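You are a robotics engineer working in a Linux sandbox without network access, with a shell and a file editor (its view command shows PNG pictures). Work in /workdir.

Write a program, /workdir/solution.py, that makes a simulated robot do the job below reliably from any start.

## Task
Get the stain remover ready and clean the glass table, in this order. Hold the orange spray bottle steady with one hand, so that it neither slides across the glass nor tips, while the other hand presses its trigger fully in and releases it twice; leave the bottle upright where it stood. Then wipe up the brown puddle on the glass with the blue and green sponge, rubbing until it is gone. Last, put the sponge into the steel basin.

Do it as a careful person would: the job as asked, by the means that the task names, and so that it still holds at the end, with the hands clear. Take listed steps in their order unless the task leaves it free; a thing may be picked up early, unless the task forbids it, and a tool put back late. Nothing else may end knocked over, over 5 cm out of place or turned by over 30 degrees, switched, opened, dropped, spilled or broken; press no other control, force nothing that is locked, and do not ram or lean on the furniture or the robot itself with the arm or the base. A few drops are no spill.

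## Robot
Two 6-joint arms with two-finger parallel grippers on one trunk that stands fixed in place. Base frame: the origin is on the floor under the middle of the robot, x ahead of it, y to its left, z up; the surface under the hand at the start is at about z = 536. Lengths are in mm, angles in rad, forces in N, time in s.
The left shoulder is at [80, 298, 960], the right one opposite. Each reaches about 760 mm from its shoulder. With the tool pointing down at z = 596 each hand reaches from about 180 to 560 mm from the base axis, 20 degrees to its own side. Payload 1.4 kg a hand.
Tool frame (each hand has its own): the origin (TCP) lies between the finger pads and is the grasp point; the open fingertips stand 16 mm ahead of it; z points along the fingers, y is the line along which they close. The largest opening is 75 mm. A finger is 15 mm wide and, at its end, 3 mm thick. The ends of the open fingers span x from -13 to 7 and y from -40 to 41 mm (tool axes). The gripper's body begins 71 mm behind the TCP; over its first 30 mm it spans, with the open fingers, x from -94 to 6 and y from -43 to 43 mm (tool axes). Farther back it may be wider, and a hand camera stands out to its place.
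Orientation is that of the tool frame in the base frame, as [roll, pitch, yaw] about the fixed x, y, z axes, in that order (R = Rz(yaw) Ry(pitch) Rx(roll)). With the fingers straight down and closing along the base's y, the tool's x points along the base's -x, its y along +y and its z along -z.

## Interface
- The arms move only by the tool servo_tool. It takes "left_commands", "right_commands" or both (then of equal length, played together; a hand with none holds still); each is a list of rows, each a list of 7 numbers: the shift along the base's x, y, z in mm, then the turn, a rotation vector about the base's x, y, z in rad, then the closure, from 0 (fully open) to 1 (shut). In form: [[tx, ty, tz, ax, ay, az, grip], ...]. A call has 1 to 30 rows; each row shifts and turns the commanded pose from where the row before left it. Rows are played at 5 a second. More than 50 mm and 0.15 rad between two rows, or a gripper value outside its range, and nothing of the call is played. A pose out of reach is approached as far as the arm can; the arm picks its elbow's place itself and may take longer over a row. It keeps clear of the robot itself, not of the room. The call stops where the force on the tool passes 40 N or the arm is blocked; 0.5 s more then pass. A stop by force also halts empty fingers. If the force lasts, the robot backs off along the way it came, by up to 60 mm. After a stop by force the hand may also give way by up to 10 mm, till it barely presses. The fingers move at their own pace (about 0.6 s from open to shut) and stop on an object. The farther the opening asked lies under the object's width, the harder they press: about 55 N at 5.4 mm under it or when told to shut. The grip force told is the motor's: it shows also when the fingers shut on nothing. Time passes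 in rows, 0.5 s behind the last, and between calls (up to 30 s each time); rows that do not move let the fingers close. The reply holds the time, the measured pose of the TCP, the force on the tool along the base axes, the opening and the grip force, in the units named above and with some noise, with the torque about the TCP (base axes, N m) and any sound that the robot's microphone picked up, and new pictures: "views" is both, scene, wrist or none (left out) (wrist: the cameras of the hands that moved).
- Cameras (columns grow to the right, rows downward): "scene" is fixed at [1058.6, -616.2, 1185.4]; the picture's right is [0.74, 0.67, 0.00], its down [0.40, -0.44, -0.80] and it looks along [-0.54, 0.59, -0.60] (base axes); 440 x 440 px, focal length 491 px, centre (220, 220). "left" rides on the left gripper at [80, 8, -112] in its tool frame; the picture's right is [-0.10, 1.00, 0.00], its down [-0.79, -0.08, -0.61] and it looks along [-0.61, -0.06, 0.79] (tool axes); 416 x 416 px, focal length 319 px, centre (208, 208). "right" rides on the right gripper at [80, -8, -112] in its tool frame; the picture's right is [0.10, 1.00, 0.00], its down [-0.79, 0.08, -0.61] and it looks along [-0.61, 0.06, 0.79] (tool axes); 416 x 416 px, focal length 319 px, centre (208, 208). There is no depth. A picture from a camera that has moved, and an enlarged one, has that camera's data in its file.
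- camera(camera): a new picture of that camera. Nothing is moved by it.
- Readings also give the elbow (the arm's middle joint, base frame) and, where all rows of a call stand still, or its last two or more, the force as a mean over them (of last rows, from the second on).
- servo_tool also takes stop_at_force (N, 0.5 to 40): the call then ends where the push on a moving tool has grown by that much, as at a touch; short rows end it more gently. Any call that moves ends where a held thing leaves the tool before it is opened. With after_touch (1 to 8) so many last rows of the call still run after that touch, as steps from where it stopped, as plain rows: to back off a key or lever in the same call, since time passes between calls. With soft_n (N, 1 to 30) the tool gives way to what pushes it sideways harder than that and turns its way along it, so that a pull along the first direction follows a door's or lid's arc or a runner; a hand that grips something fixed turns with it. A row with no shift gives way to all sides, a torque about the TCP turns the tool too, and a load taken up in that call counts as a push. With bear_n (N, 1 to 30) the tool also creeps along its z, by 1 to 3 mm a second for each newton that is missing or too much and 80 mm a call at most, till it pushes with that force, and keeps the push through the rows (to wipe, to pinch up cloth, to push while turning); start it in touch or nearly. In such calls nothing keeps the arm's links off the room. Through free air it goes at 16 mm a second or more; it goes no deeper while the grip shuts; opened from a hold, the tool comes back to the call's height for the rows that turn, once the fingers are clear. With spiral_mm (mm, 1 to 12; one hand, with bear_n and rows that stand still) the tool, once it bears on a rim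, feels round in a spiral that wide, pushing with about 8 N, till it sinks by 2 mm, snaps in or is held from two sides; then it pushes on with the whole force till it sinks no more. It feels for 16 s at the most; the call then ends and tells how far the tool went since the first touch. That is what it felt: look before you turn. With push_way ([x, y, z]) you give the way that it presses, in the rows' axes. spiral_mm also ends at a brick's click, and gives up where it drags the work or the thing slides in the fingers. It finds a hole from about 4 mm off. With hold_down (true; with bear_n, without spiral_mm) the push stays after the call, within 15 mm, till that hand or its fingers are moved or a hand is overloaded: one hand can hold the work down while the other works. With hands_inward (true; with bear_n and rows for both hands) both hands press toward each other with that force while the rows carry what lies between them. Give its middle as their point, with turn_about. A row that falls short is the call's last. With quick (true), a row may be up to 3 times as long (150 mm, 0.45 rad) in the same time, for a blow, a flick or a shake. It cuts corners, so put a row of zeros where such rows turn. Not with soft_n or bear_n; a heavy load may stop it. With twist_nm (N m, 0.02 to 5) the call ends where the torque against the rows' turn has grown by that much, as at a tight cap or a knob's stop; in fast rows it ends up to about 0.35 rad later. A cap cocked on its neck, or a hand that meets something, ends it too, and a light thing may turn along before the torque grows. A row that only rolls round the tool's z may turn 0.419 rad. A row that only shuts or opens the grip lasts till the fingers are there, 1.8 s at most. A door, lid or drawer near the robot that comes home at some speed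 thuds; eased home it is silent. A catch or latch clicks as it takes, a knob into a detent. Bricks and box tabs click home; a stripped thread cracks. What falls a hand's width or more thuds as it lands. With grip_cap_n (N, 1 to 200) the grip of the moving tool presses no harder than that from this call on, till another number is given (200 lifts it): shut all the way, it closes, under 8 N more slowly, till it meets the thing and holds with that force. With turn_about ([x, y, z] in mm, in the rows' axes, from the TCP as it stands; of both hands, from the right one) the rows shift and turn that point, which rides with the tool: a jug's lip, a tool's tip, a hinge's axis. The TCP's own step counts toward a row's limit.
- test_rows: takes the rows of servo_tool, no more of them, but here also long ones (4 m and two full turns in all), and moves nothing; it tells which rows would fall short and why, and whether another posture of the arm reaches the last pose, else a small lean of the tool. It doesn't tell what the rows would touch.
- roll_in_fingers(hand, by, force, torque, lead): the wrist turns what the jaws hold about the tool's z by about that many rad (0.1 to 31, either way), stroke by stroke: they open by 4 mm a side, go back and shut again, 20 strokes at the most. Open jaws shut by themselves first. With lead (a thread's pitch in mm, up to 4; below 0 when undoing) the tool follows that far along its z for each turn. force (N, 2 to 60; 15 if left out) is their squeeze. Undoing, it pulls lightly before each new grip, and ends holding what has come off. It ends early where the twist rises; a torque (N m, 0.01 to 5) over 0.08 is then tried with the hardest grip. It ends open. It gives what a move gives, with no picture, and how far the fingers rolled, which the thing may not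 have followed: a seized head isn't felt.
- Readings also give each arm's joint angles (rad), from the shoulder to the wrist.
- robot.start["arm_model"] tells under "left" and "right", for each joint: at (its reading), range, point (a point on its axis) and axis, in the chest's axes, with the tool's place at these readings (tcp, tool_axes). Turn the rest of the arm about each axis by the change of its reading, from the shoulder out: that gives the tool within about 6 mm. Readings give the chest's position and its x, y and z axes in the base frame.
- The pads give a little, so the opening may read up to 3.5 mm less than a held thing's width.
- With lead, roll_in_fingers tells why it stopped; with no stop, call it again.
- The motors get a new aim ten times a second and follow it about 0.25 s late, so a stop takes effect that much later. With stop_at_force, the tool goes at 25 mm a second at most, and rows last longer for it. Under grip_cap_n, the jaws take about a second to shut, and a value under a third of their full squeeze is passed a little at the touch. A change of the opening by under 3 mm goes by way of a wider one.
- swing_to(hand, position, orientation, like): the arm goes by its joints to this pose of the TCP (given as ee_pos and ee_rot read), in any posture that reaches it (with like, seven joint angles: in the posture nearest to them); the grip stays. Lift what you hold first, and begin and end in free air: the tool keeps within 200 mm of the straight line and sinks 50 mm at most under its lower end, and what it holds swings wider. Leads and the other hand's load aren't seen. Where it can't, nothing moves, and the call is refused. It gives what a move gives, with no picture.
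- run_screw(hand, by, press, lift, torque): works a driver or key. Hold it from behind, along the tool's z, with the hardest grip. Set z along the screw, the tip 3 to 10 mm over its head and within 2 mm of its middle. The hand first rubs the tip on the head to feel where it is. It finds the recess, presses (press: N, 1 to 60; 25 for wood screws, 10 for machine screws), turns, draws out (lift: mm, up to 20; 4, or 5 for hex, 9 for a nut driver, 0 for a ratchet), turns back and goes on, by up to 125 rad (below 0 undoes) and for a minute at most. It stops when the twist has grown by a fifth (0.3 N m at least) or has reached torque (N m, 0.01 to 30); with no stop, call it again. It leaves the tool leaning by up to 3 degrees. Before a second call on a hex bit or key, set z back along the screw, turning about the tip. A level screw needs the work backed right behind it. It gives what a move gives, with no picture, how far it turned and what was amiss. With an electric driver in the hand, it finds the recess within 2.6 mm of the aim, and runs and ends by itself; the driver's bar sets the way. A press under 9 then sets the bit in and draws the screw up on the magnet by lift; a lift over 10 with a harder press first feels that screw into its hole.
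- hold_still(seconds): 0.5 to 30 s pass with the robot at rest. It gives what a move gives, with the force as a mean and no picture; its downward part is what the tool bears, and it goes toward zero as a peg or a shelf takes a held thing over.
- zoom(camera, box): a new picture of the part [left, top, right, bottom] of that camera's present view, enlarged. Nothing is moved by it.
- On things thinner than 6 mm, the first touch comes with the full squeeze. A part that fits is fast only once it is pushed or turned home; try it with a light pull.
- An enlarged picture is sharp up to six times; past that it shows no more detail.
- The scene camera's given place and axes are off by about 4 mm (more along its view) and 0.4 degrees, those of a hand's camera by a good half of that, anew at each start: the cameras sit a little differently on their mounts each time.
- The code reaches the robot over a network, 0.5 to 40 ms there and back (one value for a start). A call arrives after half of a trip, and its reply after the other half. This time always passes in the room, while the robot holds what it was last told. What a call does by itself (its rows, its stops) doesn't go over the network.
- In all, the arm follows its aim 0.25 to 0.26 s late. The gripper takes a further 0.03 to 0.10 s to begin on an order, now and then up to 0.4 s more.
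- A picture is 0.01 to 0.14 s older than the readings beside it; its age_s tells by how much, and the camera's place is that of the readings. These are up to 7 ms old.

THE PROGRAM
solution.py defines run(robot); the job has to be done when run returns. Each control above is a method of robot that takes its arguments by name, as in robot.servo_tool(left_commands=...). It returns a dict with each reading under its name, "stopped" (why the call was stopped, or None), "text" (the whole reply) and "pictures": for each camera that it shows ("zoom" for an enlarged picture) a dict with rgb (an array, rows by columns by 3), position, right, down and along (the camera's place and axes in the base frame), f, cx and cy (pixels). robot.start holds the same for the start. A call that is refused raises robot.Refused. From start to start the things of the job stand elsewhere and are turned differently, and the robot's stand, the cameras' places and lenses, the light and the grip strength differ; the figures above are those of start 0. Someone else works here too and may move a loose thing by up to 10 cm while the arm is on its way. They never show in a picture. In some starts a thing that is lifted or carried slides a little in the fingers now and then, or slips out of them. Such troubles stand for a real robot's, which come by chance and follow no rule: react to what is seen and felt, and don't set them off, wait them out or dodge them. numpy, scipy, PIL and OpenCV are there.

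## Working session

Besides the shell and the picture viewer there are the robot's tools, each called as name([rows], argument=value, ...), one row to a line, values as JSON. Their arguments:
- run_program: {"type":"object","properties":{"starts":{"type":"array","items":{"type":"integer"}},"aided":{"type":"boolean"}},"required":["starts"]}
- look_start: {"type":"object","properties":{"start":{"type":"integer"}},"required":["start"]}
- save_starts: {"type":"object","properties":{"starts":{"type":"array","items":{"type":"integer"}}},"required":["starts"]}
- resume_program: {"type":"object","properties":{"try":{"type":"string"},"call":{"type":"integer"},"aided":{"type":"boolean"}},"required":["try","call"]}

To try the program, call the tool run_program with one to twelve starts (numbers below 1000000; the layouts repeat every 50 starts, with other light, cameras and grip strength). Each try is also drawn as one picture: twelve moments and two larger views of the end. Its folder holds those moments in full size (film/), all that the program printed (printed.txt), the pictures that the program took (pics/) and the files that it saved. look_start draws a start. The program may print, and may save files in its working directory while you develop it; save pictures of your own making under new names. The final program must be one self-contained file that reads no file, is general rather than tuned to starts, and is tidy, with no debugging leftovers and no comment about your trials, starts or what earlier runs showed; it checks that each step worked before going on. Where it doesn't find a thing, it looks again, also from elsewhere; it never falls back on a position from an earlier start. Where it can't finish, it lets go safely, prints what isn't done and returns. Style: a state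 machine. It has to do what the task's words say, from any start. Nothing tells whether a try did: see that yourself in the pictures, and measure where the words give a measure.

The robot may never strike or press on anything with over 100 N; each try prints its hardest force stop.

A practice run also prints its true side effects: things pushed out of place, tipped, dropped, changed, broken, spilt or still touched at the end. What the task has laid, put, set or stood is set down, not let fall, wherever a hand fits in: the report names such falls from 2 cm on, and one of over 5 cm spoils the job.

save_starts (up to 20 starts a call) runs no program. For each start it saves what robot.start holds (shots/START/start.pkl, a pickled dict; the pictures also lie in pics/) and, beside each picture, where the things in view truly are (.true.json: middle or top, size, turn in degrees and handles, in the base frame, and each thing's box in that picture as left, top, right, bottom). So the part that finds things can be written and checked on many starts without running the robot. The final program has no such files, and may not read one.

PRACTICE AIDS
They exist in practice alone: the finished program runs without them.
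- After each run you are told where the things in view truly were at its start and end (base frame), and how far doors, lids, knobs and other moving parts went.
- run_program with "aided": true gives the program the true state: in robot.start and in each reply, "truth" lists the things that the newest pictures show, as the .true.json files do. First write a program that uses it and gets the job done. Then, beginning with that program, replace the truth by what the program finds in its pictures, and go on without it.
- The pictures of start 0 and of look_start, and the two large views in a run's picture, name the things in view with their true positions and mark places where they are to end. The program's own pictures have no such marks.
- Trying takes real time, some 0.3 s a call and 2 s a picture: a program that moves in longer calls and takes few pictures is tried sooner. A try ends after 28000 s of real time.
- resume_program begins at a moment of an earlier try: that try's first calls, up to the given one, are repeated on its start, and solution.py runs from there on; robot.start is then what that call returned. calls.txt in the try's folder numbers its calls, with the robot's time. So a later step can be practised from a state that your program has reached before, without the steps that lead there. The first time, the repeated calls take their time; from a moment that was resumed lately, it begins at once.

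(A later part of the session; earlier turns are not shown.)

View /workdir/runs/083_start1018/film.png

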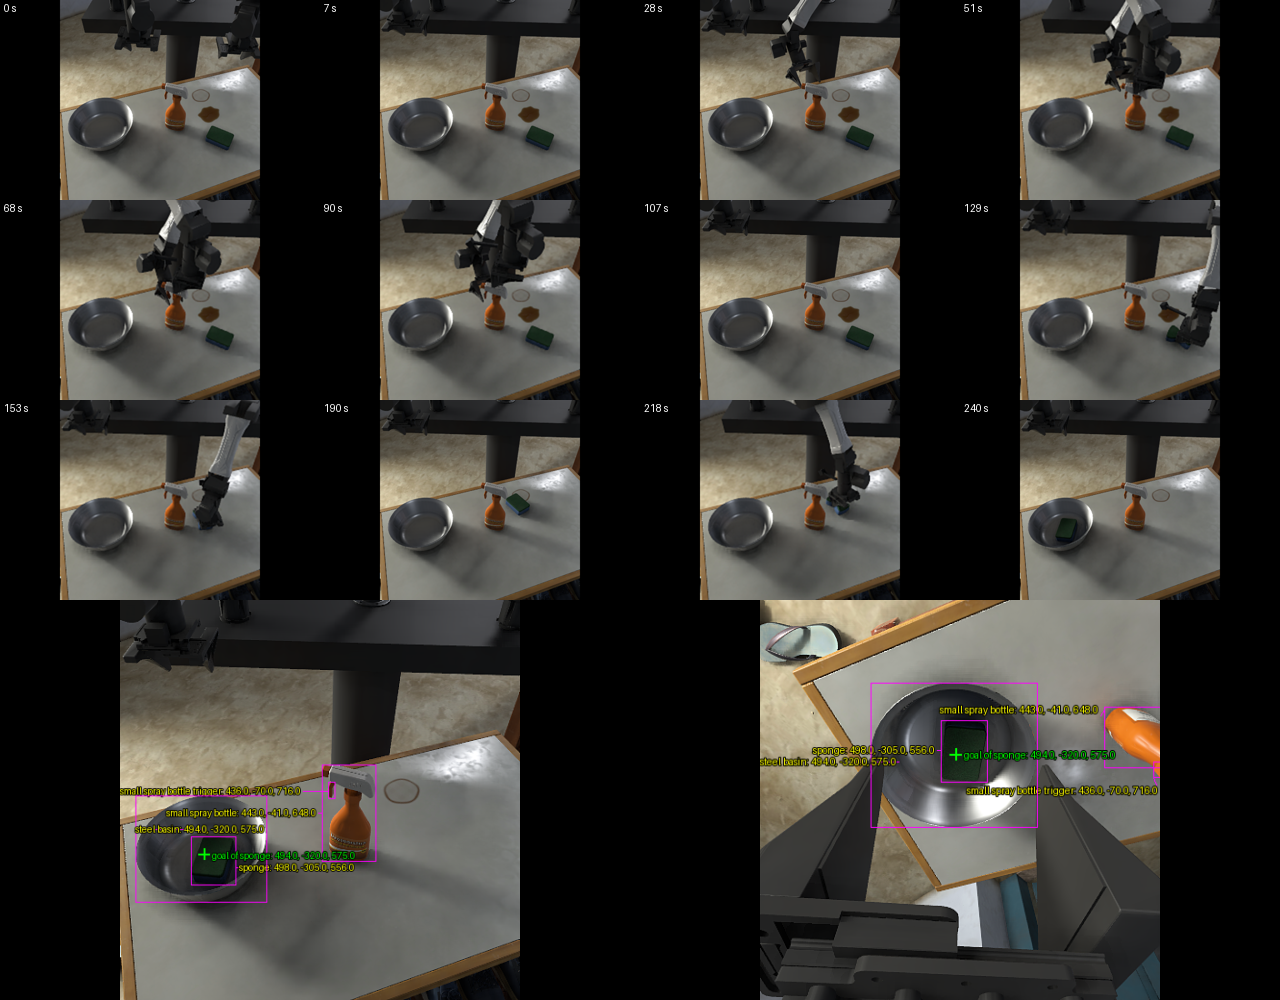

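```bash
cd /workdir; ls; wc -l src/*; cat src/70_job.py
```

```text
__pycache__
a.png
build.sh
dev
faults.sh
m0.png
m1.png
m2.png
pics
rect.py
runs
shots
solution.py
src
start0
summ.py
     7 src/00_head.py
   101 src/10_geometry.py
   205 src/20_arm.py
   381 src/30_vision.py
   151 src/40_finding.py
   335 src/50_motion.py
   181 src/60_grasps.py
   157 src/62_sponge.py
   172 src/65_scout.py
   391 src/70_job.py
  2081 total
# --------------------------------------------------------------------------- the job

class State(enum.Enum):
    SURVEY = "finding the things"
    AIM = "bringing both hands to the bottle"
    HOLD = "taking hold of the bottle"
    PINCH = "reaching for the trigger"
    PUMP = "working the trigger"
    RELEASE = "letting go of the bottle"
    FIND_PUDDLE = "finding the puddle"
    PICK = "picking up the sponge"
    WIPE = "wiping"
    HAND_OVER = "setting the sponge down for the other hand"
    INSPECT = "looking for remains"
    STOW = "putting the sponge into the basin"
    VERIFY = "checking the result"
    DONE = "done"


class Job:
    """Each state checks its own work and names the next. After a setback the hands let go and survey anew."""

    PRESSES, MOST_WIPES, MOST_VISITS, MOST_SETBACKS = 2, 5, 20, 5

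    def __init__(self, robot):
        self.rig = Rig(robot)
        self.scout = Scout(self.rig)
        self.retreats, self.attempts = {}, {}
        self.holder = self.presser = self.hold = self.pinch = self.bottle_seen = None
        self.carrier = self.picked_at = self.region = self.stains = None
        self.presses = self.wipes = 0
        self.bottle_stayed, self.rubbed, self.stowed = True, False, False

    def run(self):
        steps = {State.SURVEY: self.survey, State.AIM: self.aim, State.HOLD: self.take_hold,
                 State.PINCH: self.reach_trigger, State.PUMP: self.pump, State.RELEASE: self.release,
                 State.FIND_PUDDLE: self.find_puddle, State.PICK: self.pick, State.WIPE: self.wipe,
                 State.HAND_OVER: self.hand_over, State.INSPECT: self.inspect, State.STOW: self.stow,
                 State.VERIFY: self.verify}
        state, visits, setbacks = State.SURVEY, collections.Counter(), collections.Counter()
        while state is not State.DONE and visits[state] < self.MOST_VISITS and setbacks[state] < self.MOST_SETBACKS:
            visits[state] += 1
            try:
                state = steps[state]()
            except Setback as setback:
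                print(f"Setback while {state.value}: {setback}")
                setbacks[state] += 1
                self.recover()
                state = State.SURVEY
        self.let_go()
        self.report()

    def recover(self):
        """Notes the grasps that were tried, so that others come first next time, and takes the hands away."""
        for hand in [*self.attempts]:
            hand.tried.append(self.attempts.pop(hand))
        with contextlib.suppress(Setback):
            self.scout.glance()
        self.let_go()

    def report(self):
        aims = {"the trigger is not pressed twice": self.presses == self.PRESSES,
                "the bottle has not stayed in its place": self.bottle_stayed,
                "the puddle is not gone": self.stains is not None and not len(self.stains),
                "the sponge is not in the basin": self.stowed}
        missed = [text for text, met in aims.items() if not met]
        print("Not done: " + "; ".join(missed) + "." if missed else "The job is done.")

    # ---- moves that several states share

    def come_near(self, hand, thing, grasp, spared=()):
        """Brings the hand to where it sees the whole thing, clear of the spared balls, and corrects it by that.

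        Tells whether the thing has kept its place; if the scene camera shows it elsewhere, that place is noted.
        """
        tool, obstacles = thing.place @ grasp.tool, self.scout.obstacles()
        self.attempts[hand] = tool
        crowd = np.vstack([obstacles, self.rig.other(hand).balls(), *spared])
        ways = reachable(hand, viewpoints(hand, thing, tool), pose(), 0, OPEN, crowd, least_room=0.03, least_gap=4)
        hand.travel_to_first([way.grasp.tool for way in ways], obstacles)
        sighted = self.scout.sight_again(thing)
        if sighted and thing.offset(sighted.place) > 15:
            thing.place = sighted.place
            return False
        seen = hand.recognise(thing.shape, thing.place)
        if not sighted:
            self.check_place(hand, thing, seen, 35)
        hand.correct(seen, thing.place)
        return True

    def come_before(self, hand, tool):
        self.attempts[hand] = tool
        hand.travel(backed(tool, 55), self.scout.obstacles())

    def home_in(self, hand, thing, grasp, standoffs, leeway, tolerance=1.0):
        """Steers the open hand onto the grasp by its camera, and gives the place at which it sees the thing."""
        tool = thing.place @ grasp.tool
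        self.come_before(hand, tool)
        self.retreats[hand] = -55 * tool[:3, 2]
        seen = hand.recognise(thing.shape, thing.place)
        self.check_place(hand, thing, seen, 18)
        for standoff in standoffs:
            hand.glide(backed(seen @ grasp.tool, standoff), 8, tolerance=1.0 + 0.02 * standoff)
            seen = hand.recognise(thing.shape, seen, roughly=False)
        return hand.settle(thing.shape, seen, grasp.tool, leeway, tolerance)

    def set_down(self, hand, tool):
        """Lowers the sponge till it bears at this tool pose, opens the hand and lifts that clear."""
        shape, grasp = hand.load.shape, hand.load.grasp
        hand.glide(raised(tool, 10))
        hand.glide(raised(tool, -4), 4, touching=True)
        self.scout.sponge = Thing(shape, tool @ np.linalg.inv(grasp))
        self.back_off(hand)
        self.scout.park(hand)

    def back_off(self, hand):
        """Opens the hand and draws it back from what it is at."""
        hand.load = None
        if hand in self.retreats:
            retreat = self.retreats.pop(hand)
            hand.rest()
            hand.set_jaws(OPEN)
            hand.withdraw(retreat)

    def let_go(self):
        """Sets down what is held and takes the hands away, the one that came last first; parks the upper first."""
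        for hand in [*reversed(self.retreats)]:
            with contextlib.suppress(Setback):
                if hand.load and hand.holds():
                    hand.withdraw(20 * UP)
                    hand.travel(raised(self.picked_at, LIFT), self.scout.obstacles())
                    self.set_down(hand, self.picked_at)
            with contextlib.suppress(Setback):
                if hand.load and hand.holds():
                    hand.glide(raised(hand.tool, self.picked_at[2, 3] - hand.tool[2, 3]), 4, touching=True)
            with contextlib.suppress(Setback):
                self.back_off(hand)
        for hand in 2 * sorted(self.rig.hands, key=lambda hand: -apply(hand.tool, Arm.WRIST)[2]):
            with contextlib.suppress(Setback):
                self.scout.park(hand)

    def check_place(self, hand, thing, seen, leeway):
        """Checks that the hand sees the thing near its place; with each attempt the arm itself may be farther off."""
        offset = max(thing.offset(levelled(seen, hand.tool[:3, 3])), 0.6 * thing.offset(seen))
        if offset > leeway + 4 * len(hand.tried):
            raise Setback("the thing has been moved")

    def check_grip(self, hand):
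        if not hand.holds():
            raise Setback(f"the sponge is not in the {hand.name} hand")

    # ---- states

    def survey(self):
        for hand in self.rig.hands:
            self.scout.park(hand)
        self.scout.find_bottle()
        self.scout.find_basin()
        self.scout.find_sponge()
        if self.presses < self.PRESSES:
            return State.AIM
        return State.FIND_PUDDLE if self.region is None else State.INSPECT if self.rubbed else State.PICK

    def plan_pumping(self, holder, presser):
        return plan_pumping(holder, presser, self.scout.bottle.place, self.scout.obstacles(but=self.scout.bottle))

    def check_roles(self, options):
        if not options and self.plan_pumping(self.presser, self.holder):
            raise Setback("the hands have to change roles")

    def aim(self):
        """Shares out the work and brings both hands near, the pressing one first, since the other may bar its way."""
        self.let_go()
        bottle = self.scout.bottle
        plans = [(*hands, *plan) for hands in itertools.permutations(self.rig.hands)
                 for plan in self.plan_pumping(*hands)]
        if not plans:
            raise Setback("the hands do not both reach the bottle")
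        self.holder, self.presser, self.hold, self.pinch, _ = max(plans, key=last)
        way_in = (bottle.place @ self.hold.grasp.tool)[:3, 2]
        approach = [self.hold.balls - [*back * way_in, 0] for back in (0, 35, 70)]
        for hand, grasp, spared in ((self.presser, self.pinch, approach), (self.holder, self.hold.grasp, [])):
            if not self.come_near(hand, bottle, grasp, spared):
                return State.AIM
        return State.HOLD

    def take_hold(self):
        """Refines the plan for the arms as they truly lie, grips the spray head and presses the bottle down."""
        hand, bottle, waiting = self.holder, self.scout.bottle, self.presser.balls()
        plans = self.plan_pumping(hand, self.presser)
        self.check_roles(plans)
        plans = [(hold, pinch, score - 3 * angle(hold.grasp.tool, self.hold.grasp.tool) -
                  3 * angle(pinch.tool, self.pinch.tool))
                 for hold, pinch, score in plans if gaps(hold.balls, waiting).min() > 10]
        self.hold, self.pinch, _ = max(plans, key=last, default=(self.hold, self.pinch, 0))
        hand.correct(self.home_in(hand, bottle, self.hold.grasp, (40,), HOLD_LEEWAY), bottle.place)
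        hand.rest()
        hand.set_jaws(0, force=50)
        self.check_hold()
        hand.bear_down(bottle.middle, 12)
        del self.attempts[hand]
        return State.PINCH

    def check_hold(self):
        if abs(self.holder.opening - HEAD_WIDTH) > 4 or self.holder.squeeze < 10:
            raise Setback("the bottle is not held by its head")

    def choose_pinch(self):
        """The best pinch for the arms as they truly lie, which the pressing hand's camera tells anew."""
        hand, bottle = self.presser, self.scout.bottle
        hand.correct(hand.recognise(BOTTLE, bottle.place), bottle.place)
        hold = replace(self.hold, balls=self.holder.balls(), read=self.holder.arm.balls(self.holder.q, HEAD_WIDTH))
        options = teamed(hold, pinches_beside(hand, bottle.place, self.scout.obstacles(but=bottle)))
        self.check_roles(options)
        options.sort(key=lambda option: 3 * angle(option[0].tool, self.pinch.tool) - last(option))
        return next((pinch for pinch, _ in options[:20] if hand.can_enter(bottle.place @ pinch.tool)), self.pinch)

    def reach_trigger(self):
        """Puts the fingers round trigger and neck. The wrist's play differs by posture, so it chooses twice."""
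        hand, bottle = self.presser, self.scout.bottle
        self.pinch = self.choose_pinch()
        self.come_before(hand, bottle.place @ self.pinch.tool)
        self.pinch = self.choose_pinch()
        self.bottle_seen = self.home_in(hand, bottle, self.pinch, (40, 22), PINCH_LEEWAY)
        return State.PUMP

    def work_trigger(self, widths, spans):
        """Takes the fingers through these widths, and the hand along as the spans over neck and trigger ask.

        The hand is aimed a little high, since the slanting trigger pushes it down.
        """
        hand, pinch = self.presser, self.pinch
        tools = [shifted(pinch.tool, (span - pinch.released) / 2 * pinch.across + 1.5 * UP) for span in spans]
        hand.follow([hand.joints_for(self.bottle_seen @ tool) for tool in tools],
                    [closure_for(width) for width in widths], touching=True, lead=0.9, grip_cap_n=28)

    def squeeze_trigger(self):
        """Shuts the fingers in steps of over 3 mm, since the jaws reach a nearer width by way of a wider one.

        They squeeze hard only if they stop early, since that makes them slide down the trigger.
        """
        hand, pinch = self.presser, self.pinch
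        hand.set_jaws(pinch.released + 6)
        widths = np.append(np.arange(pinch.released + 1, 34, -5), 30)
        self.work_trigger(widths, np.clip(widths + 1.5, pinch.pressed - 1, pinch.released))
        if hand.opening > pinch.pressed + 0.5:
            hand.set_jaws(30, force=55)

    def ease_trigger(self):
        """Opens the fingers with the hand ahead of them, or the trigger's spring would push the bottle along.

        They pause at the released width, at which the rear finger still keeps the neck in its place.
        """
        pinch = self.pinch
        travel = (pinch.released - pinch.pressed) * np.array([1, 2, 3, 3, 3, 3, 3]) / 3
        spans = np.minimum(pinch.pressed + travel + 4.5, pinch.released + 2)
        self.work_trigger([30, 30, *self.presser.opening + travel, OPEN],
                          [pinch.pressed + 1, pinch.pressed + 1, *spans, spans[-1]])

    def pump(self):
        hand, pinch = self.presser, self.pinch
        self.check_hold()
        self.squeeze_trigger()
        if hand.opening < 33:
            hand.rest()
            hand.withdraw(self.retreats.pop(hand))
            hand.set_jaws(OPEN)
            raise Setback("the fingers have slipped past the trigger")
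        fully_in = hand.squeeze > 18 and hand.opening < (pinch.pressed + pinch.released) / 2
        self.presses += fully_in
        self.ease_trigger()
        if not fully_in:
            raise Setback("the trigger did not go fully in")
        if hand.opening < pinch.released + 4:
            raise Setback("the trigger is not released")
        if self.presses == self.PRESSES:
            return State.RELEASE
        seen = hand.recognise(BOTTLE, self.bottle_seen, roughly=False)
        self.bottle_seen = hand.settle(BOTTLE, seen, pinch.tool, PINCH_LEEWAY)
        return State.PUMP

    def release(self):
        self.let_go()
        before, self.bottle_stayed = self.scout.bottle, False
        self.scout.find_bottle()
        self.bottle_stayed = before.offset(self.scout.bottle.place) < 20
        return State.FIND_PUDDLE

    def find_puddle(self):
        self.region, self.stains = self.scout.find_puddle()
        return State.PICK

    def plan_wipe(self, hand, load, points):
        margin = max(24 - 4 * self.wipes, 10)
        return plan_wipe(hand, load, points, self.scout.obstacles(but=self.scout.sponge), margin)

    def plan_stowing(self, hand, load):
        return plan_stowing(hand, load, self.scout.basin, self.scout.obstacles(but=self.scout.sponge))

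    def pick(self):
        sponge, obstacles = self.scout.sponge, self.scout.obstacles(but=self.scout.sponge)
        if len(self.stains) and self.wipes < self.MOST_WIPES:
            then, depths, use = State.WIPE, [DEEP], functools.partial(self.plan_wipe, points=self.stains[::4])
        else:
            then, depths, use = State.STOW, [DEEP, SHALLOW], self.plan_stowing
        plan = plan_pick(self.rig.hands, sponge, obstacles, depths, use)
        if not plan:
            self.wipes += then is State.WIPE
            then, plan = State.HAND_OVER, plan_pick(self.rig.hands, sponge, obstacles, [DEEP], lambda *_: [0])
        if not plan:
            if not len(self.stains) and self.scout.sponge_is_in_basin():
                return State.VERIFY
            raise Setback("no hand reaches the sponge")
        hand, grasp, _ = plan
        self.scout.park(self.rig.other(hand))
        if not self.come_near(hand, sponge, grasp) or hand.room(sponge.place @ grasp.tool) < 0.03:
            return State.PICK
        seen = self.home_in(hand, sponge, grasp, (35,), SPONGE_LEEWAY, SPONGE_TOLERANCE)
        hand.rest()
        hand.level_on(seen)
        self.carrier, self.picked_at, self.retreats[hand] = hand, hand.tool, 70 * UP
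        hand.set_jaws(held_width(sponge.shape), force=18)
        hand.load, self.scout.sponge = grasp.load, None
        hand.withdraw(LIFT * UP)
        self.check_grip(hand)
        return then

    def wipe(self):
        hand, points = self.carrier, self.stains
        self.scout.glance()
        depth = min(7 + 3 * self.wipes, 14)
        for _ in range(3):
            plan = self.plan_wipe(hand, hand.load, points) if len(points) else None
            if not plan or not plan[1].any():
                break
            tools, covered, _ = plan
            hand.travel(raised(tools[0], LIFT), self.scout.obstacles())
            hand.glide(raised(tools[0], 8))
            hand.glide(raised(tools[0], -depth), 4, touching=True)
            hand.follow([hand.joints_for(aim) for aim in pressed_down(hand.arm, tools, depth)], touching=True)
            hand.glide(raised(tools[-1], LIFT))
            self.check_grip(hand)
            points = points[~covered]
        self.wipes, self.rubbed = self.wipes + 1, True
        return State.HAND_OVER

    def hand_over(self):
        giver, scout = self.carrier, self.scout
        taker, obstacles = self.rig.other(giver), scout.obstacles()
        takings = list(sponge_grasps(giver.load.shape, leans=[0]))
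        takings = [replace(grasp, merit=grasp.merit + last(plan)) for grasp in takings
                   if (plan := self.plan_stowing(taker, grasp.load))] or takings
        wet = Stains.GRID[self.region]
        ground = np.vstack([wet, apply(scout.basin.place, ring(0, 60, 60)), scout.bottle.place[:3, 3],
                            self.picked_at[:3, 3]])
        places = plan_handover(giver, taker, takings, ground, wet, obstacles)
        above = giver.travel_to_first([raised(place @ giver.load.grasp, LIFT) for place in places], obstacles)
        self.check_grip(giver)
        self.set_down(giver, raised(above, -LIFT))
        scout.find_sponge()
        return State.INSPECT

    def inspect(self):
        self.stains, self.rubbed = self.scout.find_remains(self.region), False
        return State.PICK

    def stow(self):
        hand, scout = self.carrier, self.scout
        basin = scout.basin
        plan = self.plan_stowing(hand, hand.load)
        if not plan:
            raise Setback(f"the {hand.name} hand does not reach into the basin")
        hand.travel(raised(plan[0], OVER_RIM), scout.obstacles())
        self.check_grip(hand)
        scout.glance()
        if distance(scout.basin.place, basin.place) > 15:
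            return State.STOW
        self.retreats[hand] = OVER_RIM * UP
        self.set_down(hand, plan[0])
        return State.VERIFY

    def verify(self):
        self.scout.glance()
        self.stowed = self.scout.sponge_is_in_basin()
        if not self.stowed:
            raise Setback("the sponge does not show in the basin")
        return State.DONE


def run(robot):
    Job(robot).run()
```

```bash
cd /workdir; cat src/60_grasps.py; cat src/50_motion.py
```

```text
# --------------------------------------------------------------------------- grasps on the bottle

HEAD_WIDTH = 24.0
TRIGGER_PIVOT, TRIGGER_TURN = np.array([34.5, 0, 203]), np.radians(20)
TRIGGER_FACE = np.array([(12.1 - drop / 6.5, y, -28.5 - drop) for drop in (0, 6.5, 13, 19.5) for y in (-6, 0, 6)])
HOLD_STANDOFF, PINCH_STANDOFF = 50.0, 45.0
HOLD_LEEWAY, PINCH_LEEWAY = (4.0, 2.0, 4.0), (2.6, 2.6, 2.6)
LEAST_MARGIN, AMPLE_MARGIN = 2.0, 7.5


@dataclass
class Grasp:
    """A tool pose in a thing's own frame, and how good it is (higher is better)."""

    tool: np.ndarray
    merit: float


@dataclass
class Pinch(Grasp):
    """A grasp round trigger and neck: its way toward the trigger, and its widths before and after the press."""

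    across: np.ndarray
    released: float
    pressed: float


def head_holds():
    """Holds across the spray head, from above, behind or the front. From right above, the head hides the bottle."""
    for degrees, flip, ahead in itertools.product(range(-90, 91, 10), (1, -1), (-22, -14, -6, 5, 17, 28, 37)):
        if flip * degrees <= 10:
            pitch = np.radians(degrees)
            z = np.sin(pitch) * X - np.cos(pitch) * UP
            x = flip * (np.cos(pitch) * X + np.sin(pitch) * UP)
            spot = np.array([ahead, 0, 209 + ahead / 8]) - 5 * z
            hidden = -70 < (spot + 80 * x - 140 * z)[0] < 65
            merit = -abs(flip * degrees + 15) / 50 - abs(ahead + degrees / 10) / 15 - 3 * hidden
            yield Grasp(pose(tool_axes(z, x), spot), merit)


def pad_margin(points):
    """How far these points (tool frame) lie inside the part of a finger's face that grips well."""
    x, z = points[..., 0], points[..., 2]
    return np.minimum(np.minimum(16 - z, 7 - x), (x + 5 + 0.7 * (16 - z)) / 1.3)


@functools.cache
def finger_face():
    """Points (tool frame) on the face and along the outer edges of the finger on the +y side, when it is shut."""
    def inner(z):
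        return np.interp(z, (-40, -20, 16), (3, 2, 0))

    def outer(z):
        return np.interp(z, (-40, -20, 16), (17, 8, 3))

    face = [(x, inner(z), z) for z in range(16, -57, -6) for x in (*range(7, z - 21, -8), z - 21)]
    return np.array(face + [(x, outer(z), z) for z in range(16, -39, -6) for x in (7, z - 21)])


@functools.cache
def bottle_walls():
    """The planes that bound shoulder, nozzle, head and tail, which a pinch must not touch."""
    body, nozzle, head, tail = (BOTTLE.solids[k] for k in (0, 4, -2, -1))
    return [np.unique(ConvexHull(solid).equations.round(2), axis=0)
            for solid in (body[body[:, 2] > 100], nozzle, head, tail)]


def pinch_axes(camera, slope, swing, roll):
    """The axes of a hand that comes from the bottle's left, and the way from its rear finger to its front one."""
    turned = Rotation.from_euler("yxz", [-roll, slope, -swing], degrees=True).as_matrix()
    return turned @ tool_axes(-Y, camera * UP), turned @ X


@functools.cache
def seat_pinch(camera, slope, swing, roll):
    """Where fingers that lie so cover trigger and neck and have the most room to the rest; None if there is little."""
    axes, across = pinch_axes(camera, slope, swing, roll)
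    spots = np.array([height * UP - depth * axes[:, 2] for height in range(141, 169, 2) for depth in range(-10, 13, 2)])
    back = -across * (1, 1, 0) / np.hypot(*across[:2])
    neck = np.array([back * (16.4 if z > 161 else 13.5) + z * UP for z in range(142, 180, 4)])

    def touch(points, way, middle=slice(None)):
        margins = pad_margin((points - spots[:, None]) @ axes)
        covered = margins >= np.minimum(-3, margins.max(1, keepdims=True))
        return margins[:, middle].max(1), np.where(covered, (points - spots[:, None]) @ way, -np.inf).max(1)

    def room(middle, opening):
        points = middle + np.vstack([finger_face() * (1, s, 1) + s * opening / 2 * Y for s in (-1, 1)]) @ axes.T
        return min((points @ wall[:, :3].T + wall[:, 3]).max(1).min() for wall in bottle_walls())

    ridge = TRIGGER_FACE[:, 1] == 0
    on_neck, rears = touch(neck, -across)
    on_trigger, fronts = touch(TRIGGER_PIVOT + TRIGGER_FACE, across, ridge)
    on_pressed, presseds = touch(TRIGGER_PIVOT + TRIGGER_FACE @ turn(TRIGGER_TURN * Y).T, across, ridge)
    covers = np.minimum(np.min([on_neck - 1, on_trigger, 0.8 * on_pressed], 0), AMPLE_MARGIN)
    best, pinch = LEAST_MARGIN, None
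    for margin, spot, rear, front, pressed in zip(covers, spots, rears, fronts, presseds):
        for reach, opening in ((pressed, pressed + rear), (front, front + rear), (front, OPEN)):
            if margin > best:
                margin = min(margin, room(spot + (reach - rear) / 2 * across, opening))
        if margin > best:
            merit = -45 / margin - abs(roll) / 12 - (swing / 15) ** 2 - abs(slope) / 30
            best, pinch = margin, Pinch(pose(axes, spot + (front - rear) / 2 * across), merit,
                                        across, front + rear, pressed + rear)
    return pinch


def trigger_pinches(hand, bottle):
    """Pinches from either side that the hand may reach, with one finger before the trigger and one behind the neck."""
    swings, rolls = range(-21, 36, 7), range(-20, 21, 10)
    camera_above = itertools.product([1], range(-16, 57, 8), swings, rolls)
    camera_below = itertools.product([-1], range(-16, 21, 4), swings, rolls)
    for lie, mirror in itertools.product([*camera_above, *camera_below], (np.eye(3), np.diag([1, -1, 1]))):
        axes = mirror @ pinch_axes(*lie)[0] @ mirror
        pinch = hand.room(bottle @ pose(axes, (14, 0, 157))) > -0.05 and seat_pinch(*lie)
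        if pinch:
            yield replace(pinch, tool=pose(axes, mirror @ pinch.tool[:3, 3]), across=mirror @ pinch.across)


@dataclass
class Option:
    """A grasp that a hand can take: its score, and the balls over the arm as it truly lies and as it reads."""

    grasp: Grasp
    score: float
    balls: np.ndarray
    read: np.ndarray


def reachable(hand, grasps, place, standoff, opening, obstacles, least_room=0.04, least_gap=12, ample_room=0.0):
    """The options among these grasps on a thing at this place, best first. With less than ample room, the arm sways."""
    options = []
    for grasp in grasps:
        tool = place @ grasp.tool
        room = hand.room(tool)
        if room > least_room and (outer_room := hand.room(backed(tool, standoff))) > -0.15:
            q = hand.arm.solve(tool)[0]
            balls = hand.arm.balls(q, opening)
            swept = np.vstack([balls[4:], balls[4:] - [*standoff * tool[:3, 2], 0]])
            gap = min(clearances(swept, obstacles).min(), gaps(balls[:4], obstacles).min())
            if gap > least_gap:
                crossing = max(0.0, q[0] - 0.8)
                repeats = sum(distance(tool, old) < 30 and angle(tool, old) < 0.25 for old in hand.tried)
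                ease = 14 * min(room, 0.3) + 6 * min(outer_room, 0.05) - 30 / min(gap, 35)
                ease -= 80 * max(ample_room - room, 0)
                options.append(Option(grasp, grasp.merit + ease - 8 * crossing - 4 * repeats, balls,
                                      placed(hand.as_read(tool) @ np.linalg.inv(tool), balls)))
    return sorted(options, key=lambda option: -option.score)


def viewpoints(hand, thing, tool):
    """Tool poses before this one from which the hand's camera sees the whole thing, and best at a slant."""
    centre = raised(thing.place, thing.shape.size[2] / 2)[:3, 3]
    asides = itertools.product((-1, 0, 1), (-1, 0, 1), (0, 1))
    for back, share, aside in itertools.product((170, 130, 100, 75, 50), (1, 0.7, 0.35, 0), asides):
        spot = hand.facing(shifted(backed(tool, back), 45 * np.array(aside)), centre, share)
        sight = centre - hand.eye_at(spot)[:3, 3]
        steep = np.hypot(*sight[:2]) < 0.35 * abs(sight[2])
        yield Grasp(spot, 4 * share - abs(back - 130) / 25 - 2.5 * np.linalg.norm(aside) - 4 * steep)


def pinches_beside(presser, bottle, obstacles):
    return reachable(presser, trigger_pinches(presser, bottle), bottle, PINCH_STANDOFF, OPEN, obstacles,
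                     least_room=0.015, least_gap=5, ample_room=0.06)


def teamed(hold, pinches):
    """The pinches that keep clear of the holding arm, each with the pair's score.

    The robot keeps its arms apart by their readings, so they need room as they read, too.
    """
    spaced = ((pinch, gaps(hold.balls, pinch.balls).min(), gaps(hold.read, pinch.read).min()) for pinch in pinches)
    return [(pinch.grasp, hold.score + pinch.score - 45 / min(gap, 22) - max(0, 4 - read_gap) / 3)
            for pinch, gap, read_gap in spaced if gap > 4]


def plan_pumping(holder, presser, bottle, obstacles):
    """The ways in which these hands can share the work: (hold, pinch, score)."""
    holds = reachable(holder, head_holds(), bottle, HOLD_STANDOFF, HEAD_WIDTH, obstacles, 0.015)
    pinches = pinches_beside(presser, bottle, obstacles) if holds else []
    return [(hold, pinch, score) for hold in holds for pinch, score in teamed(hold, pinches)]
# --------------------------------------------------------------------------- moving

class Setback(Exception):
    """A step did not work out; it may be tried again."""


@dataclass
class Load:
    """What a hand holds, and the tool's pose in that thing's frame."""

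    shape: Shape
    grasp: np.ndarray

    @property
    def balls(self):
        return placed(np.linalg.inv(self.grasp), self.shape.balls)


class Hand:
    """Drives one arm and its camera.

    The joints stick, so each is aimed past its goal by its slack. The tool lies off its reading by `twist` and
    `shift`, as the camera last measured them; all poses given to a hand or told by it have that error taken out.
    """

    FINEST_STEP = np.array([1.2, 1.2, 2.0, 2.5, 3.0, 6.0]) / 1000

    def __init__(self, rig, name):
        self.rig, self.name = rig, name
        self.arm = Arm(rig.robot.start, name)
        self.command, self.closure = self.reported, 0.0
        self.twist, self.shift = np.eye(3), np.zeros(3)
        self.load, self.tried = None, []
        self.camera = Camera(rig.robot.start["pictures"][name])
        self.mount = np.linalg.inv(self.reported) @ self.camera.place
        self.mount_errors = [(np.zeros(3), 0.01)]

    @property
    def reported(self):
        reading = self.rig.reading
        return pose(Rotation.from_euler("xyz", reading[self.name + "_ee_rot"]).as_matrix(),
                    reading[self.name + "_ee_pos"])

    @property
    def tool(self):
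        return self.truly(self.reported)

    @property
    def q(self):
        return self.arm.solve(self.reported)[0]

    @property
    def opening(self):
        return self.rig.reading[self.name + "_opening"]

    @property
    def squeeze(self):
        return self.rig.reading[self.name + "_grip_force"]

    @property
    def cargo(self):
        return None if self.load is None else self.load.balls

    def holds(self):
        """Whether the fingers press on the load. They may ease off it for a moment, so a no is read again."""
        for _ in range(4):
            if self.squeeze > 2 and self.opening > held_width(self.load.shape) - 6:
                return True
            self.rig.call("hold_still", seconds=0.5)
        return False

    def balls(self, q=None):
        """Balls over the arm as it truly lies when it reads these joint angles, or its present ones."""
        tool = self.tool if q is None else self.truly(self.arm.tool(q))
        return self.arm.balls(self.arm.solve(tool)[0], self.opening, self.cargo)

    def truly(self, read):
        return pose(self.twist @ read[:3, :3], read[:3, 3] + self.shift)

    def as_read(self, tool):
        return pose(self.twist.T @ tool[:3, :3], tool[:3, 3] - self.shift)

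    def room(self, tool):
        return self.arm.solve(self.as_read(tool))[1]

    def rows(self, aims, closures):
        """The robot's arguments for going on from the commanded pose through these poses."""
        rows = [[*(aim - begin)[:3, 3], *turn_between(begin, aim), closure]
                for begin, aim, closure in zip([self.command, *aims], aims, closures)]
        return {self.name + "_commands": np.round(rows, 6).tolist()}

    def in_short_steps(self, steps):
        """These (pose, closure) steps from the commanded pose on, each split till it fits into a row."""
        for (begin, _), (aim, closure) in itertools.pairwise([(self.command, None), *steps]):
            count = int(max(distance(begin, aim) / 48, angle(begin, aim) / 0.145)) + 1
            yield from ((between(begin, aim, k / count), closure) for k in range(1, count + 1))

    def short_of(self, aim, shift, rotation):
        """The pose that lies so many mm and rad from the aim toward where the hand is."""
        moved = between(aim, self.reported, shift / max(distance(aim, self.reported), shift, 0.1))
        turned = between(aim, self.reported, rotation / max(angle(aim, self.reported), rotation, 0.001))
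        return pose(turned[:3, :3], moved[:3, 3])

    def play(self, aims, closures, **options):
        """Commands these tool poses, as the robot reads them, one a row.

        The robot ends a call at a row that falls short, and keeps the nearest pose as its command. It also stops where
        a held thing has only eased off a pad for a moment. Unless the hand is stuck, the move then goes on.
        """
        steps, retries = [*zip(aims, closures)], 25
        while steps := [*self.in_short_steps(steps)]:
            reply = self.rig.call("servo_tool", **self.rows(*zip(*steps[:30])), **options)
            stop = reply["stopped"]
            eased = re.search(r"row (\d+).*left the tool", stop or "")
            short = re.search(r"out of reach.*?row (\d+).*?short by ([\d.]+) mm and ([\d.]+) rad", reply["text"])
            played = int((eased or short)[1]) if eased or short else min(len(steps), 30)
            aim, self.closure = steps[played - 1]
            self.command = self.reported if stop else aim
            if short and not stop:
                self.command = self.short_of(aim, float(short[2]), float(short[3]))
            if eased and retries and angle(self.reported, aim) < 0.35 and (self.load is None or self.holds()):
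                played, retries = played - 1, retries - 1
            elif stop or distance(self.command, aim) > 20:
                raise Setback(f"the {self.name} arm {stop or 'fell short'}")
            steps = steps[played:]

    def follow(self, path, closures=None, touching=False, lead=1.0, **options):
        """Takes the arm through these joint angles, one set a row, each aimed `lead` times its slack ahead.

        In free air, where the joints come to rest tells what the robot truly holds as its commanded pose.
        """
        goal, way, aims = self.q, np.zeros(6), []
        for q in path:
            moves = np.abs(q - goal) > self.FINEST_STEP
            goal, way, slack = np.where(moves, q, goal), np.where(moves, np.sign(q - goal), way), self.arm.slack(q)
            aims.append(np.clip(goal + lead * way * slack, self.arm.low, self.arm.high))
        self.play([self.arm.tool(aim) for aim in aims], closures or [self.closure] * len(aims), **options)
        if not touching:
            held = self.q + np.where(way != 0, way * slack, np.clip(aims[-1] - self.q, -slack, slack))
            self.command = between(self.command, self.arm.tool(held), 0.3)

    def joints_for(self, tool):
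        q = self.arm.nearest(self.as_read(tool))
        if q is None:
            raise Setback(f"the {self.name} arm does not reach there")
        return q

    def glide(self, goal, step=10.0, tolerance=None, touching=False):
        """Moves in a straight line and, with a tolerance (mm), corrects till it is there."""
        begin = self.tool
        count = int(max(distance(begin, goal) / step, angle(begin, goal) / 0.1)) + 1
        path = [self.joints_for(between(begin, goal, k / count)) for k in range(1, count + 1)]
        self.follow(path, touching=touching)
        aim = self.arm.tool(path[-1])
        for attempt in range(6 if tolerance else 0):
            if max(distance(self.reported, aim), 60 * angle(self.reported, aim)) < tolerance + 0.35 * attempt:
                break
            self.follow(path[-1:], lead=0.9)

    def withdraw(self, offset):
        """Moves straight by the offset, or by as much of it as the arm reaches."""
        for share in (1.0, 0.7, 0.4):
            if self.arm.nearest(shifted(self.reported, share * offset)) is not None:
                self.glide(shifted(self.tool, share * offset))
                return

    def can_follow(self, path):
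        """Whether the robot, which keeps clear of itself, takes the arm along these joint angles."""
        aims = [self.arm.tool(q) for q in path[::-(len(path) // 30 + 1)][::-1]]
        return "short" not in self.rig.call("test_rows", **self.rows(aims, [self.closure] * len(aims)))["text"]

    def can_enter(self, tool):
        """Whether the arm can come onto this tool pose along its fingers."""
        path = [self.arm.nearest(self.as_read(backed(tool, back))) for back in (40, 20, 0)]
        return all(q is not None for q in path) and self.can_follow(path)

    def route(self, goal, obstacles):
        """Joint angles in small steps that lead to the goal past the obstacles, or None."""
        try:
            end = self.joints_for(goal)
        except Setback:
            return None
        paths = plan_routes(self.arm, self.q, end, lambda q: clearances(self.balls(q), obstacles))
        return next(filter(self.can_follow, itertools.islice(paths, 6)), None)

    def travel_to_first(self, goals, obstacles):
        """Moves to the first of these goals that has a route clear of the obstacles and the other arm, and gives it."""
        obstacles = np.vstack([obstacles, self.rig.other(self).balls()])
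        for goal in goals[:15]:
            path = self.route(goal, obstacles)
            if path:
                self.follow(path[1:-3:2] + path[-3:])
                return goal
        raise Setback(f"the {self.name} arm has no free route")

    def travel(self, goal, obstacles):
        self.travel_to_first([goal], obstacles)

    def rest(self):
        """Aims each joint where it is, so that no earlier push lasts and its friction holds it either way."""
        position, orientation, joints = (self.rig.reading[self.name + part]
                                         for part in ("_ee_pos", "_ee_rot", "_joint angles"))
        try:
            self.rig.call("swing_to", hand=self.name, position=position, orientation=orientation, like=joints)
            self.command = pose(Rotation.from_euler("xyz", orientation).as_matrix(), position)
        except Setback:
            self.play([self.reported], [self.closure])

    def bear_down(self, point, force):
        """Presses what the fingers hold onto the table, over this point, till the hand is moved again.

        It presses less where the command would lie so far off that the robot takes the arm for blocked.
        """
        begin = self.q
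        give = self.arm.bearing(begin, point - self.shift, force) - begin
        give *= min(1.0, 80 / distance(self.arm.tool(begin + give), self.reported))
        aims = [self.arm.tool(begin + share * give) for share in (0.3, 0.6, 1, 1)]
        with contextlib.suppress(Setback):
            self.play(aims, [self.closure] * len(aims))

    def set_jaws(self, opening, force=None):
        options, rows = ({}, 3) if force is None else ({"grip_cap_n": force}, 7)
        self.play([self.command] * rows, [closure_for(opening)] * rows, **options)

    def check_mount(self, picture):
        """Notes how far the open fingers show from where the camera's stated place puts them."""
        view, tool = View(picture), self.reported
        view.seen[int(view.project(apply(tool, (7, 0, -22)))[1]):] = 0
        spread = np.array([3, 3, 3, 0.001, 0.001, 0.001])
        place, found = fit_shape(fingers_shape(self.opening), view, tool, spread, (10, 6, 4, 3))
        self.mount_errors.append((apply(np.linalg.inv(tool), place[:3, 3]), found ** 4))

    def eye_at(self, tool):
        errors, weights = zip(*self.mount_errors)
        return tool @ shifted(self.mount, -np.average(errors, 0, weights))

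    def look(self):
        picture = self.rig.picture("camera", camera=self.name)
        if self.opening > OPEN - 3 and len(self.mount_errors) < 6:
            self.check_mount(picture)
        gripper = picture["rgb"][-70:-5, 60:-60]
        view = View(picture, colour_cast(gripper))
        view.place = self.eye_at(self.tool)
        view.hide(self.tool, hand_solids(self.opening), 0.02)
        view.hide_balls(self.rig.other(self).balls())
        if self.load:
            view.hide(self.tool @ np.linalg.inv(self.load.grasp), self.load.shape.solids, 0.04)
        return view

    def facing(self, tool, point, share):
        """The tool pose turned by this share of what brings the point into the free middle of the hand's picture."""
        eye = self.eye_at(tool)
        return swung(tool, eye[:3, 3], eye[:3, :3] @ (0, -0.18, 1), point - eye[:3, 3], share)

    def recognise(self, shape, guess, view=None, roughly=True):
        """The place at which the hand sees a thing, of which it has a rough or a close guess."""
        view, fits = view or self.look(), []
        if not roughly:
            fits += [fit_shape(shape, view, guess, np.array([3, 3, 3, 0.02, 0.02, 0.02]), (28, *REACHES))]
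        if roughly or last(fits[0]) < 0.6:
            fits += [fit_shape(shape, view, start, np.array([12, 12, 12, 0.06, 0.06, 0.08]))
                     for start in (guess, slide_onto(shape, view, guess, 70))]
        place, score = max(fits, key=last)
        if score < (0.55 if roughly else 0.5):
            raise Setback(f"the {self.name} hand does not see the {shape.tint} thing where it was")
        return place

    def settle(self, shape, seen, grasp, leeway, tolerance=1.0):
        """Moves the hand till it is within the leeway (mm along its axes) of its grasp on the thing it sees."""
        first = seen
        for share in (0.5, 0.5, 0.65, 0.8, 1.0, 1.3):
            miss = apply(np.linalg.inv(seen @ grasp), self.tool[:3, 3])
            if (np.abs(miss) < share * np.array(leeway)).all():
                return seen
            self.glide(seen @ grasp, 8, tolerance)
            seen = self.recognise(shape, seen, roughly=False)
            if np.hypot(*(apply(seen, shape.middle) - apply(first, shape.middle))[:2]) > 8:
                raise Setback(f"the {self.name} hand pushes the {shape.tint} thing along")
        raise Setback(f"the {self.name} hand stays {np.linalg.norm(miss):.0f} mm off its grasp")

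    def correct(self, seen, place):
        """Takes the hand to lie so that a thing which shows at `seen` is at `place`."""
        tool = place @ np.linalg.inv(seen) @ self.tool
        self.twist, self.shift = tool[:3, :3] @ self.reported[:3, :3].T, tool[:3, 3] - self.reported[:3, 3]

    def level_on(self, seen):
        """Corrects the hand's lean and height by a thing that stands on the table, and gives the thing's place."""
        place = levelled(seen, self.tool[:3, 3])
        self.correct(seen, place)
        return place


def closure_for(opening):
    return float(np.clip(1 - opening / OPEN, 0, 1))


class Rig:
    """The robot with its newest readings."""

    def __init__(self, robot):
        self.robot = robot
        self.reading = dict(robot.start)
        self.camera = View(robot.start["pictures"]["scene"])
        self.cast = colour_cast(self.camera.sample(self.camera.colour, self.camera.project(WORK_AREA)))
        self.left, self.right = Hand(self, "left"), Hand(self, "right")
        self.hands = (self.left, self.right)

    def other(self, hand):
        return self.right if hand is self.left else self.left

    def call(self, control, **arguments):
        try:
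            reply = getattr(self.robot, control)(**arguments)
        except self.robot.Refused as refusal:
            raise Setback(f"{control} was refused: {refusal}") from refusal
        self.reading.update(reply)
        return reply

    def picture(self, control, **arguments):
        return next(iter(self.call(control, **arguments)["pictures"].values()))

    def look(self, around=None, radius=0.0):
        """The scene camera's view, or its part within the radius of a point, without what the arms hide."""
        if around is None:
            picture = self.picture("camera", camera="scene")
        else:
            half = np.clip(radius * self.camera.focal / self.camera.depth(around), 30, self.camera.size.min() / 2)
            middle = np.clip(self.camera.project(around), half, self.camera.size - half)
            picture = self.picture("zoom", camera="scene", box=[*(middle - half).tolist(), *(middle + half).tolist()])
        view = View(picture, self.cast, fixed=True)
        for hand in self.hands:
            view.hide_balls(hand.balls() + [0, 0, 0, 6])
        return view
```

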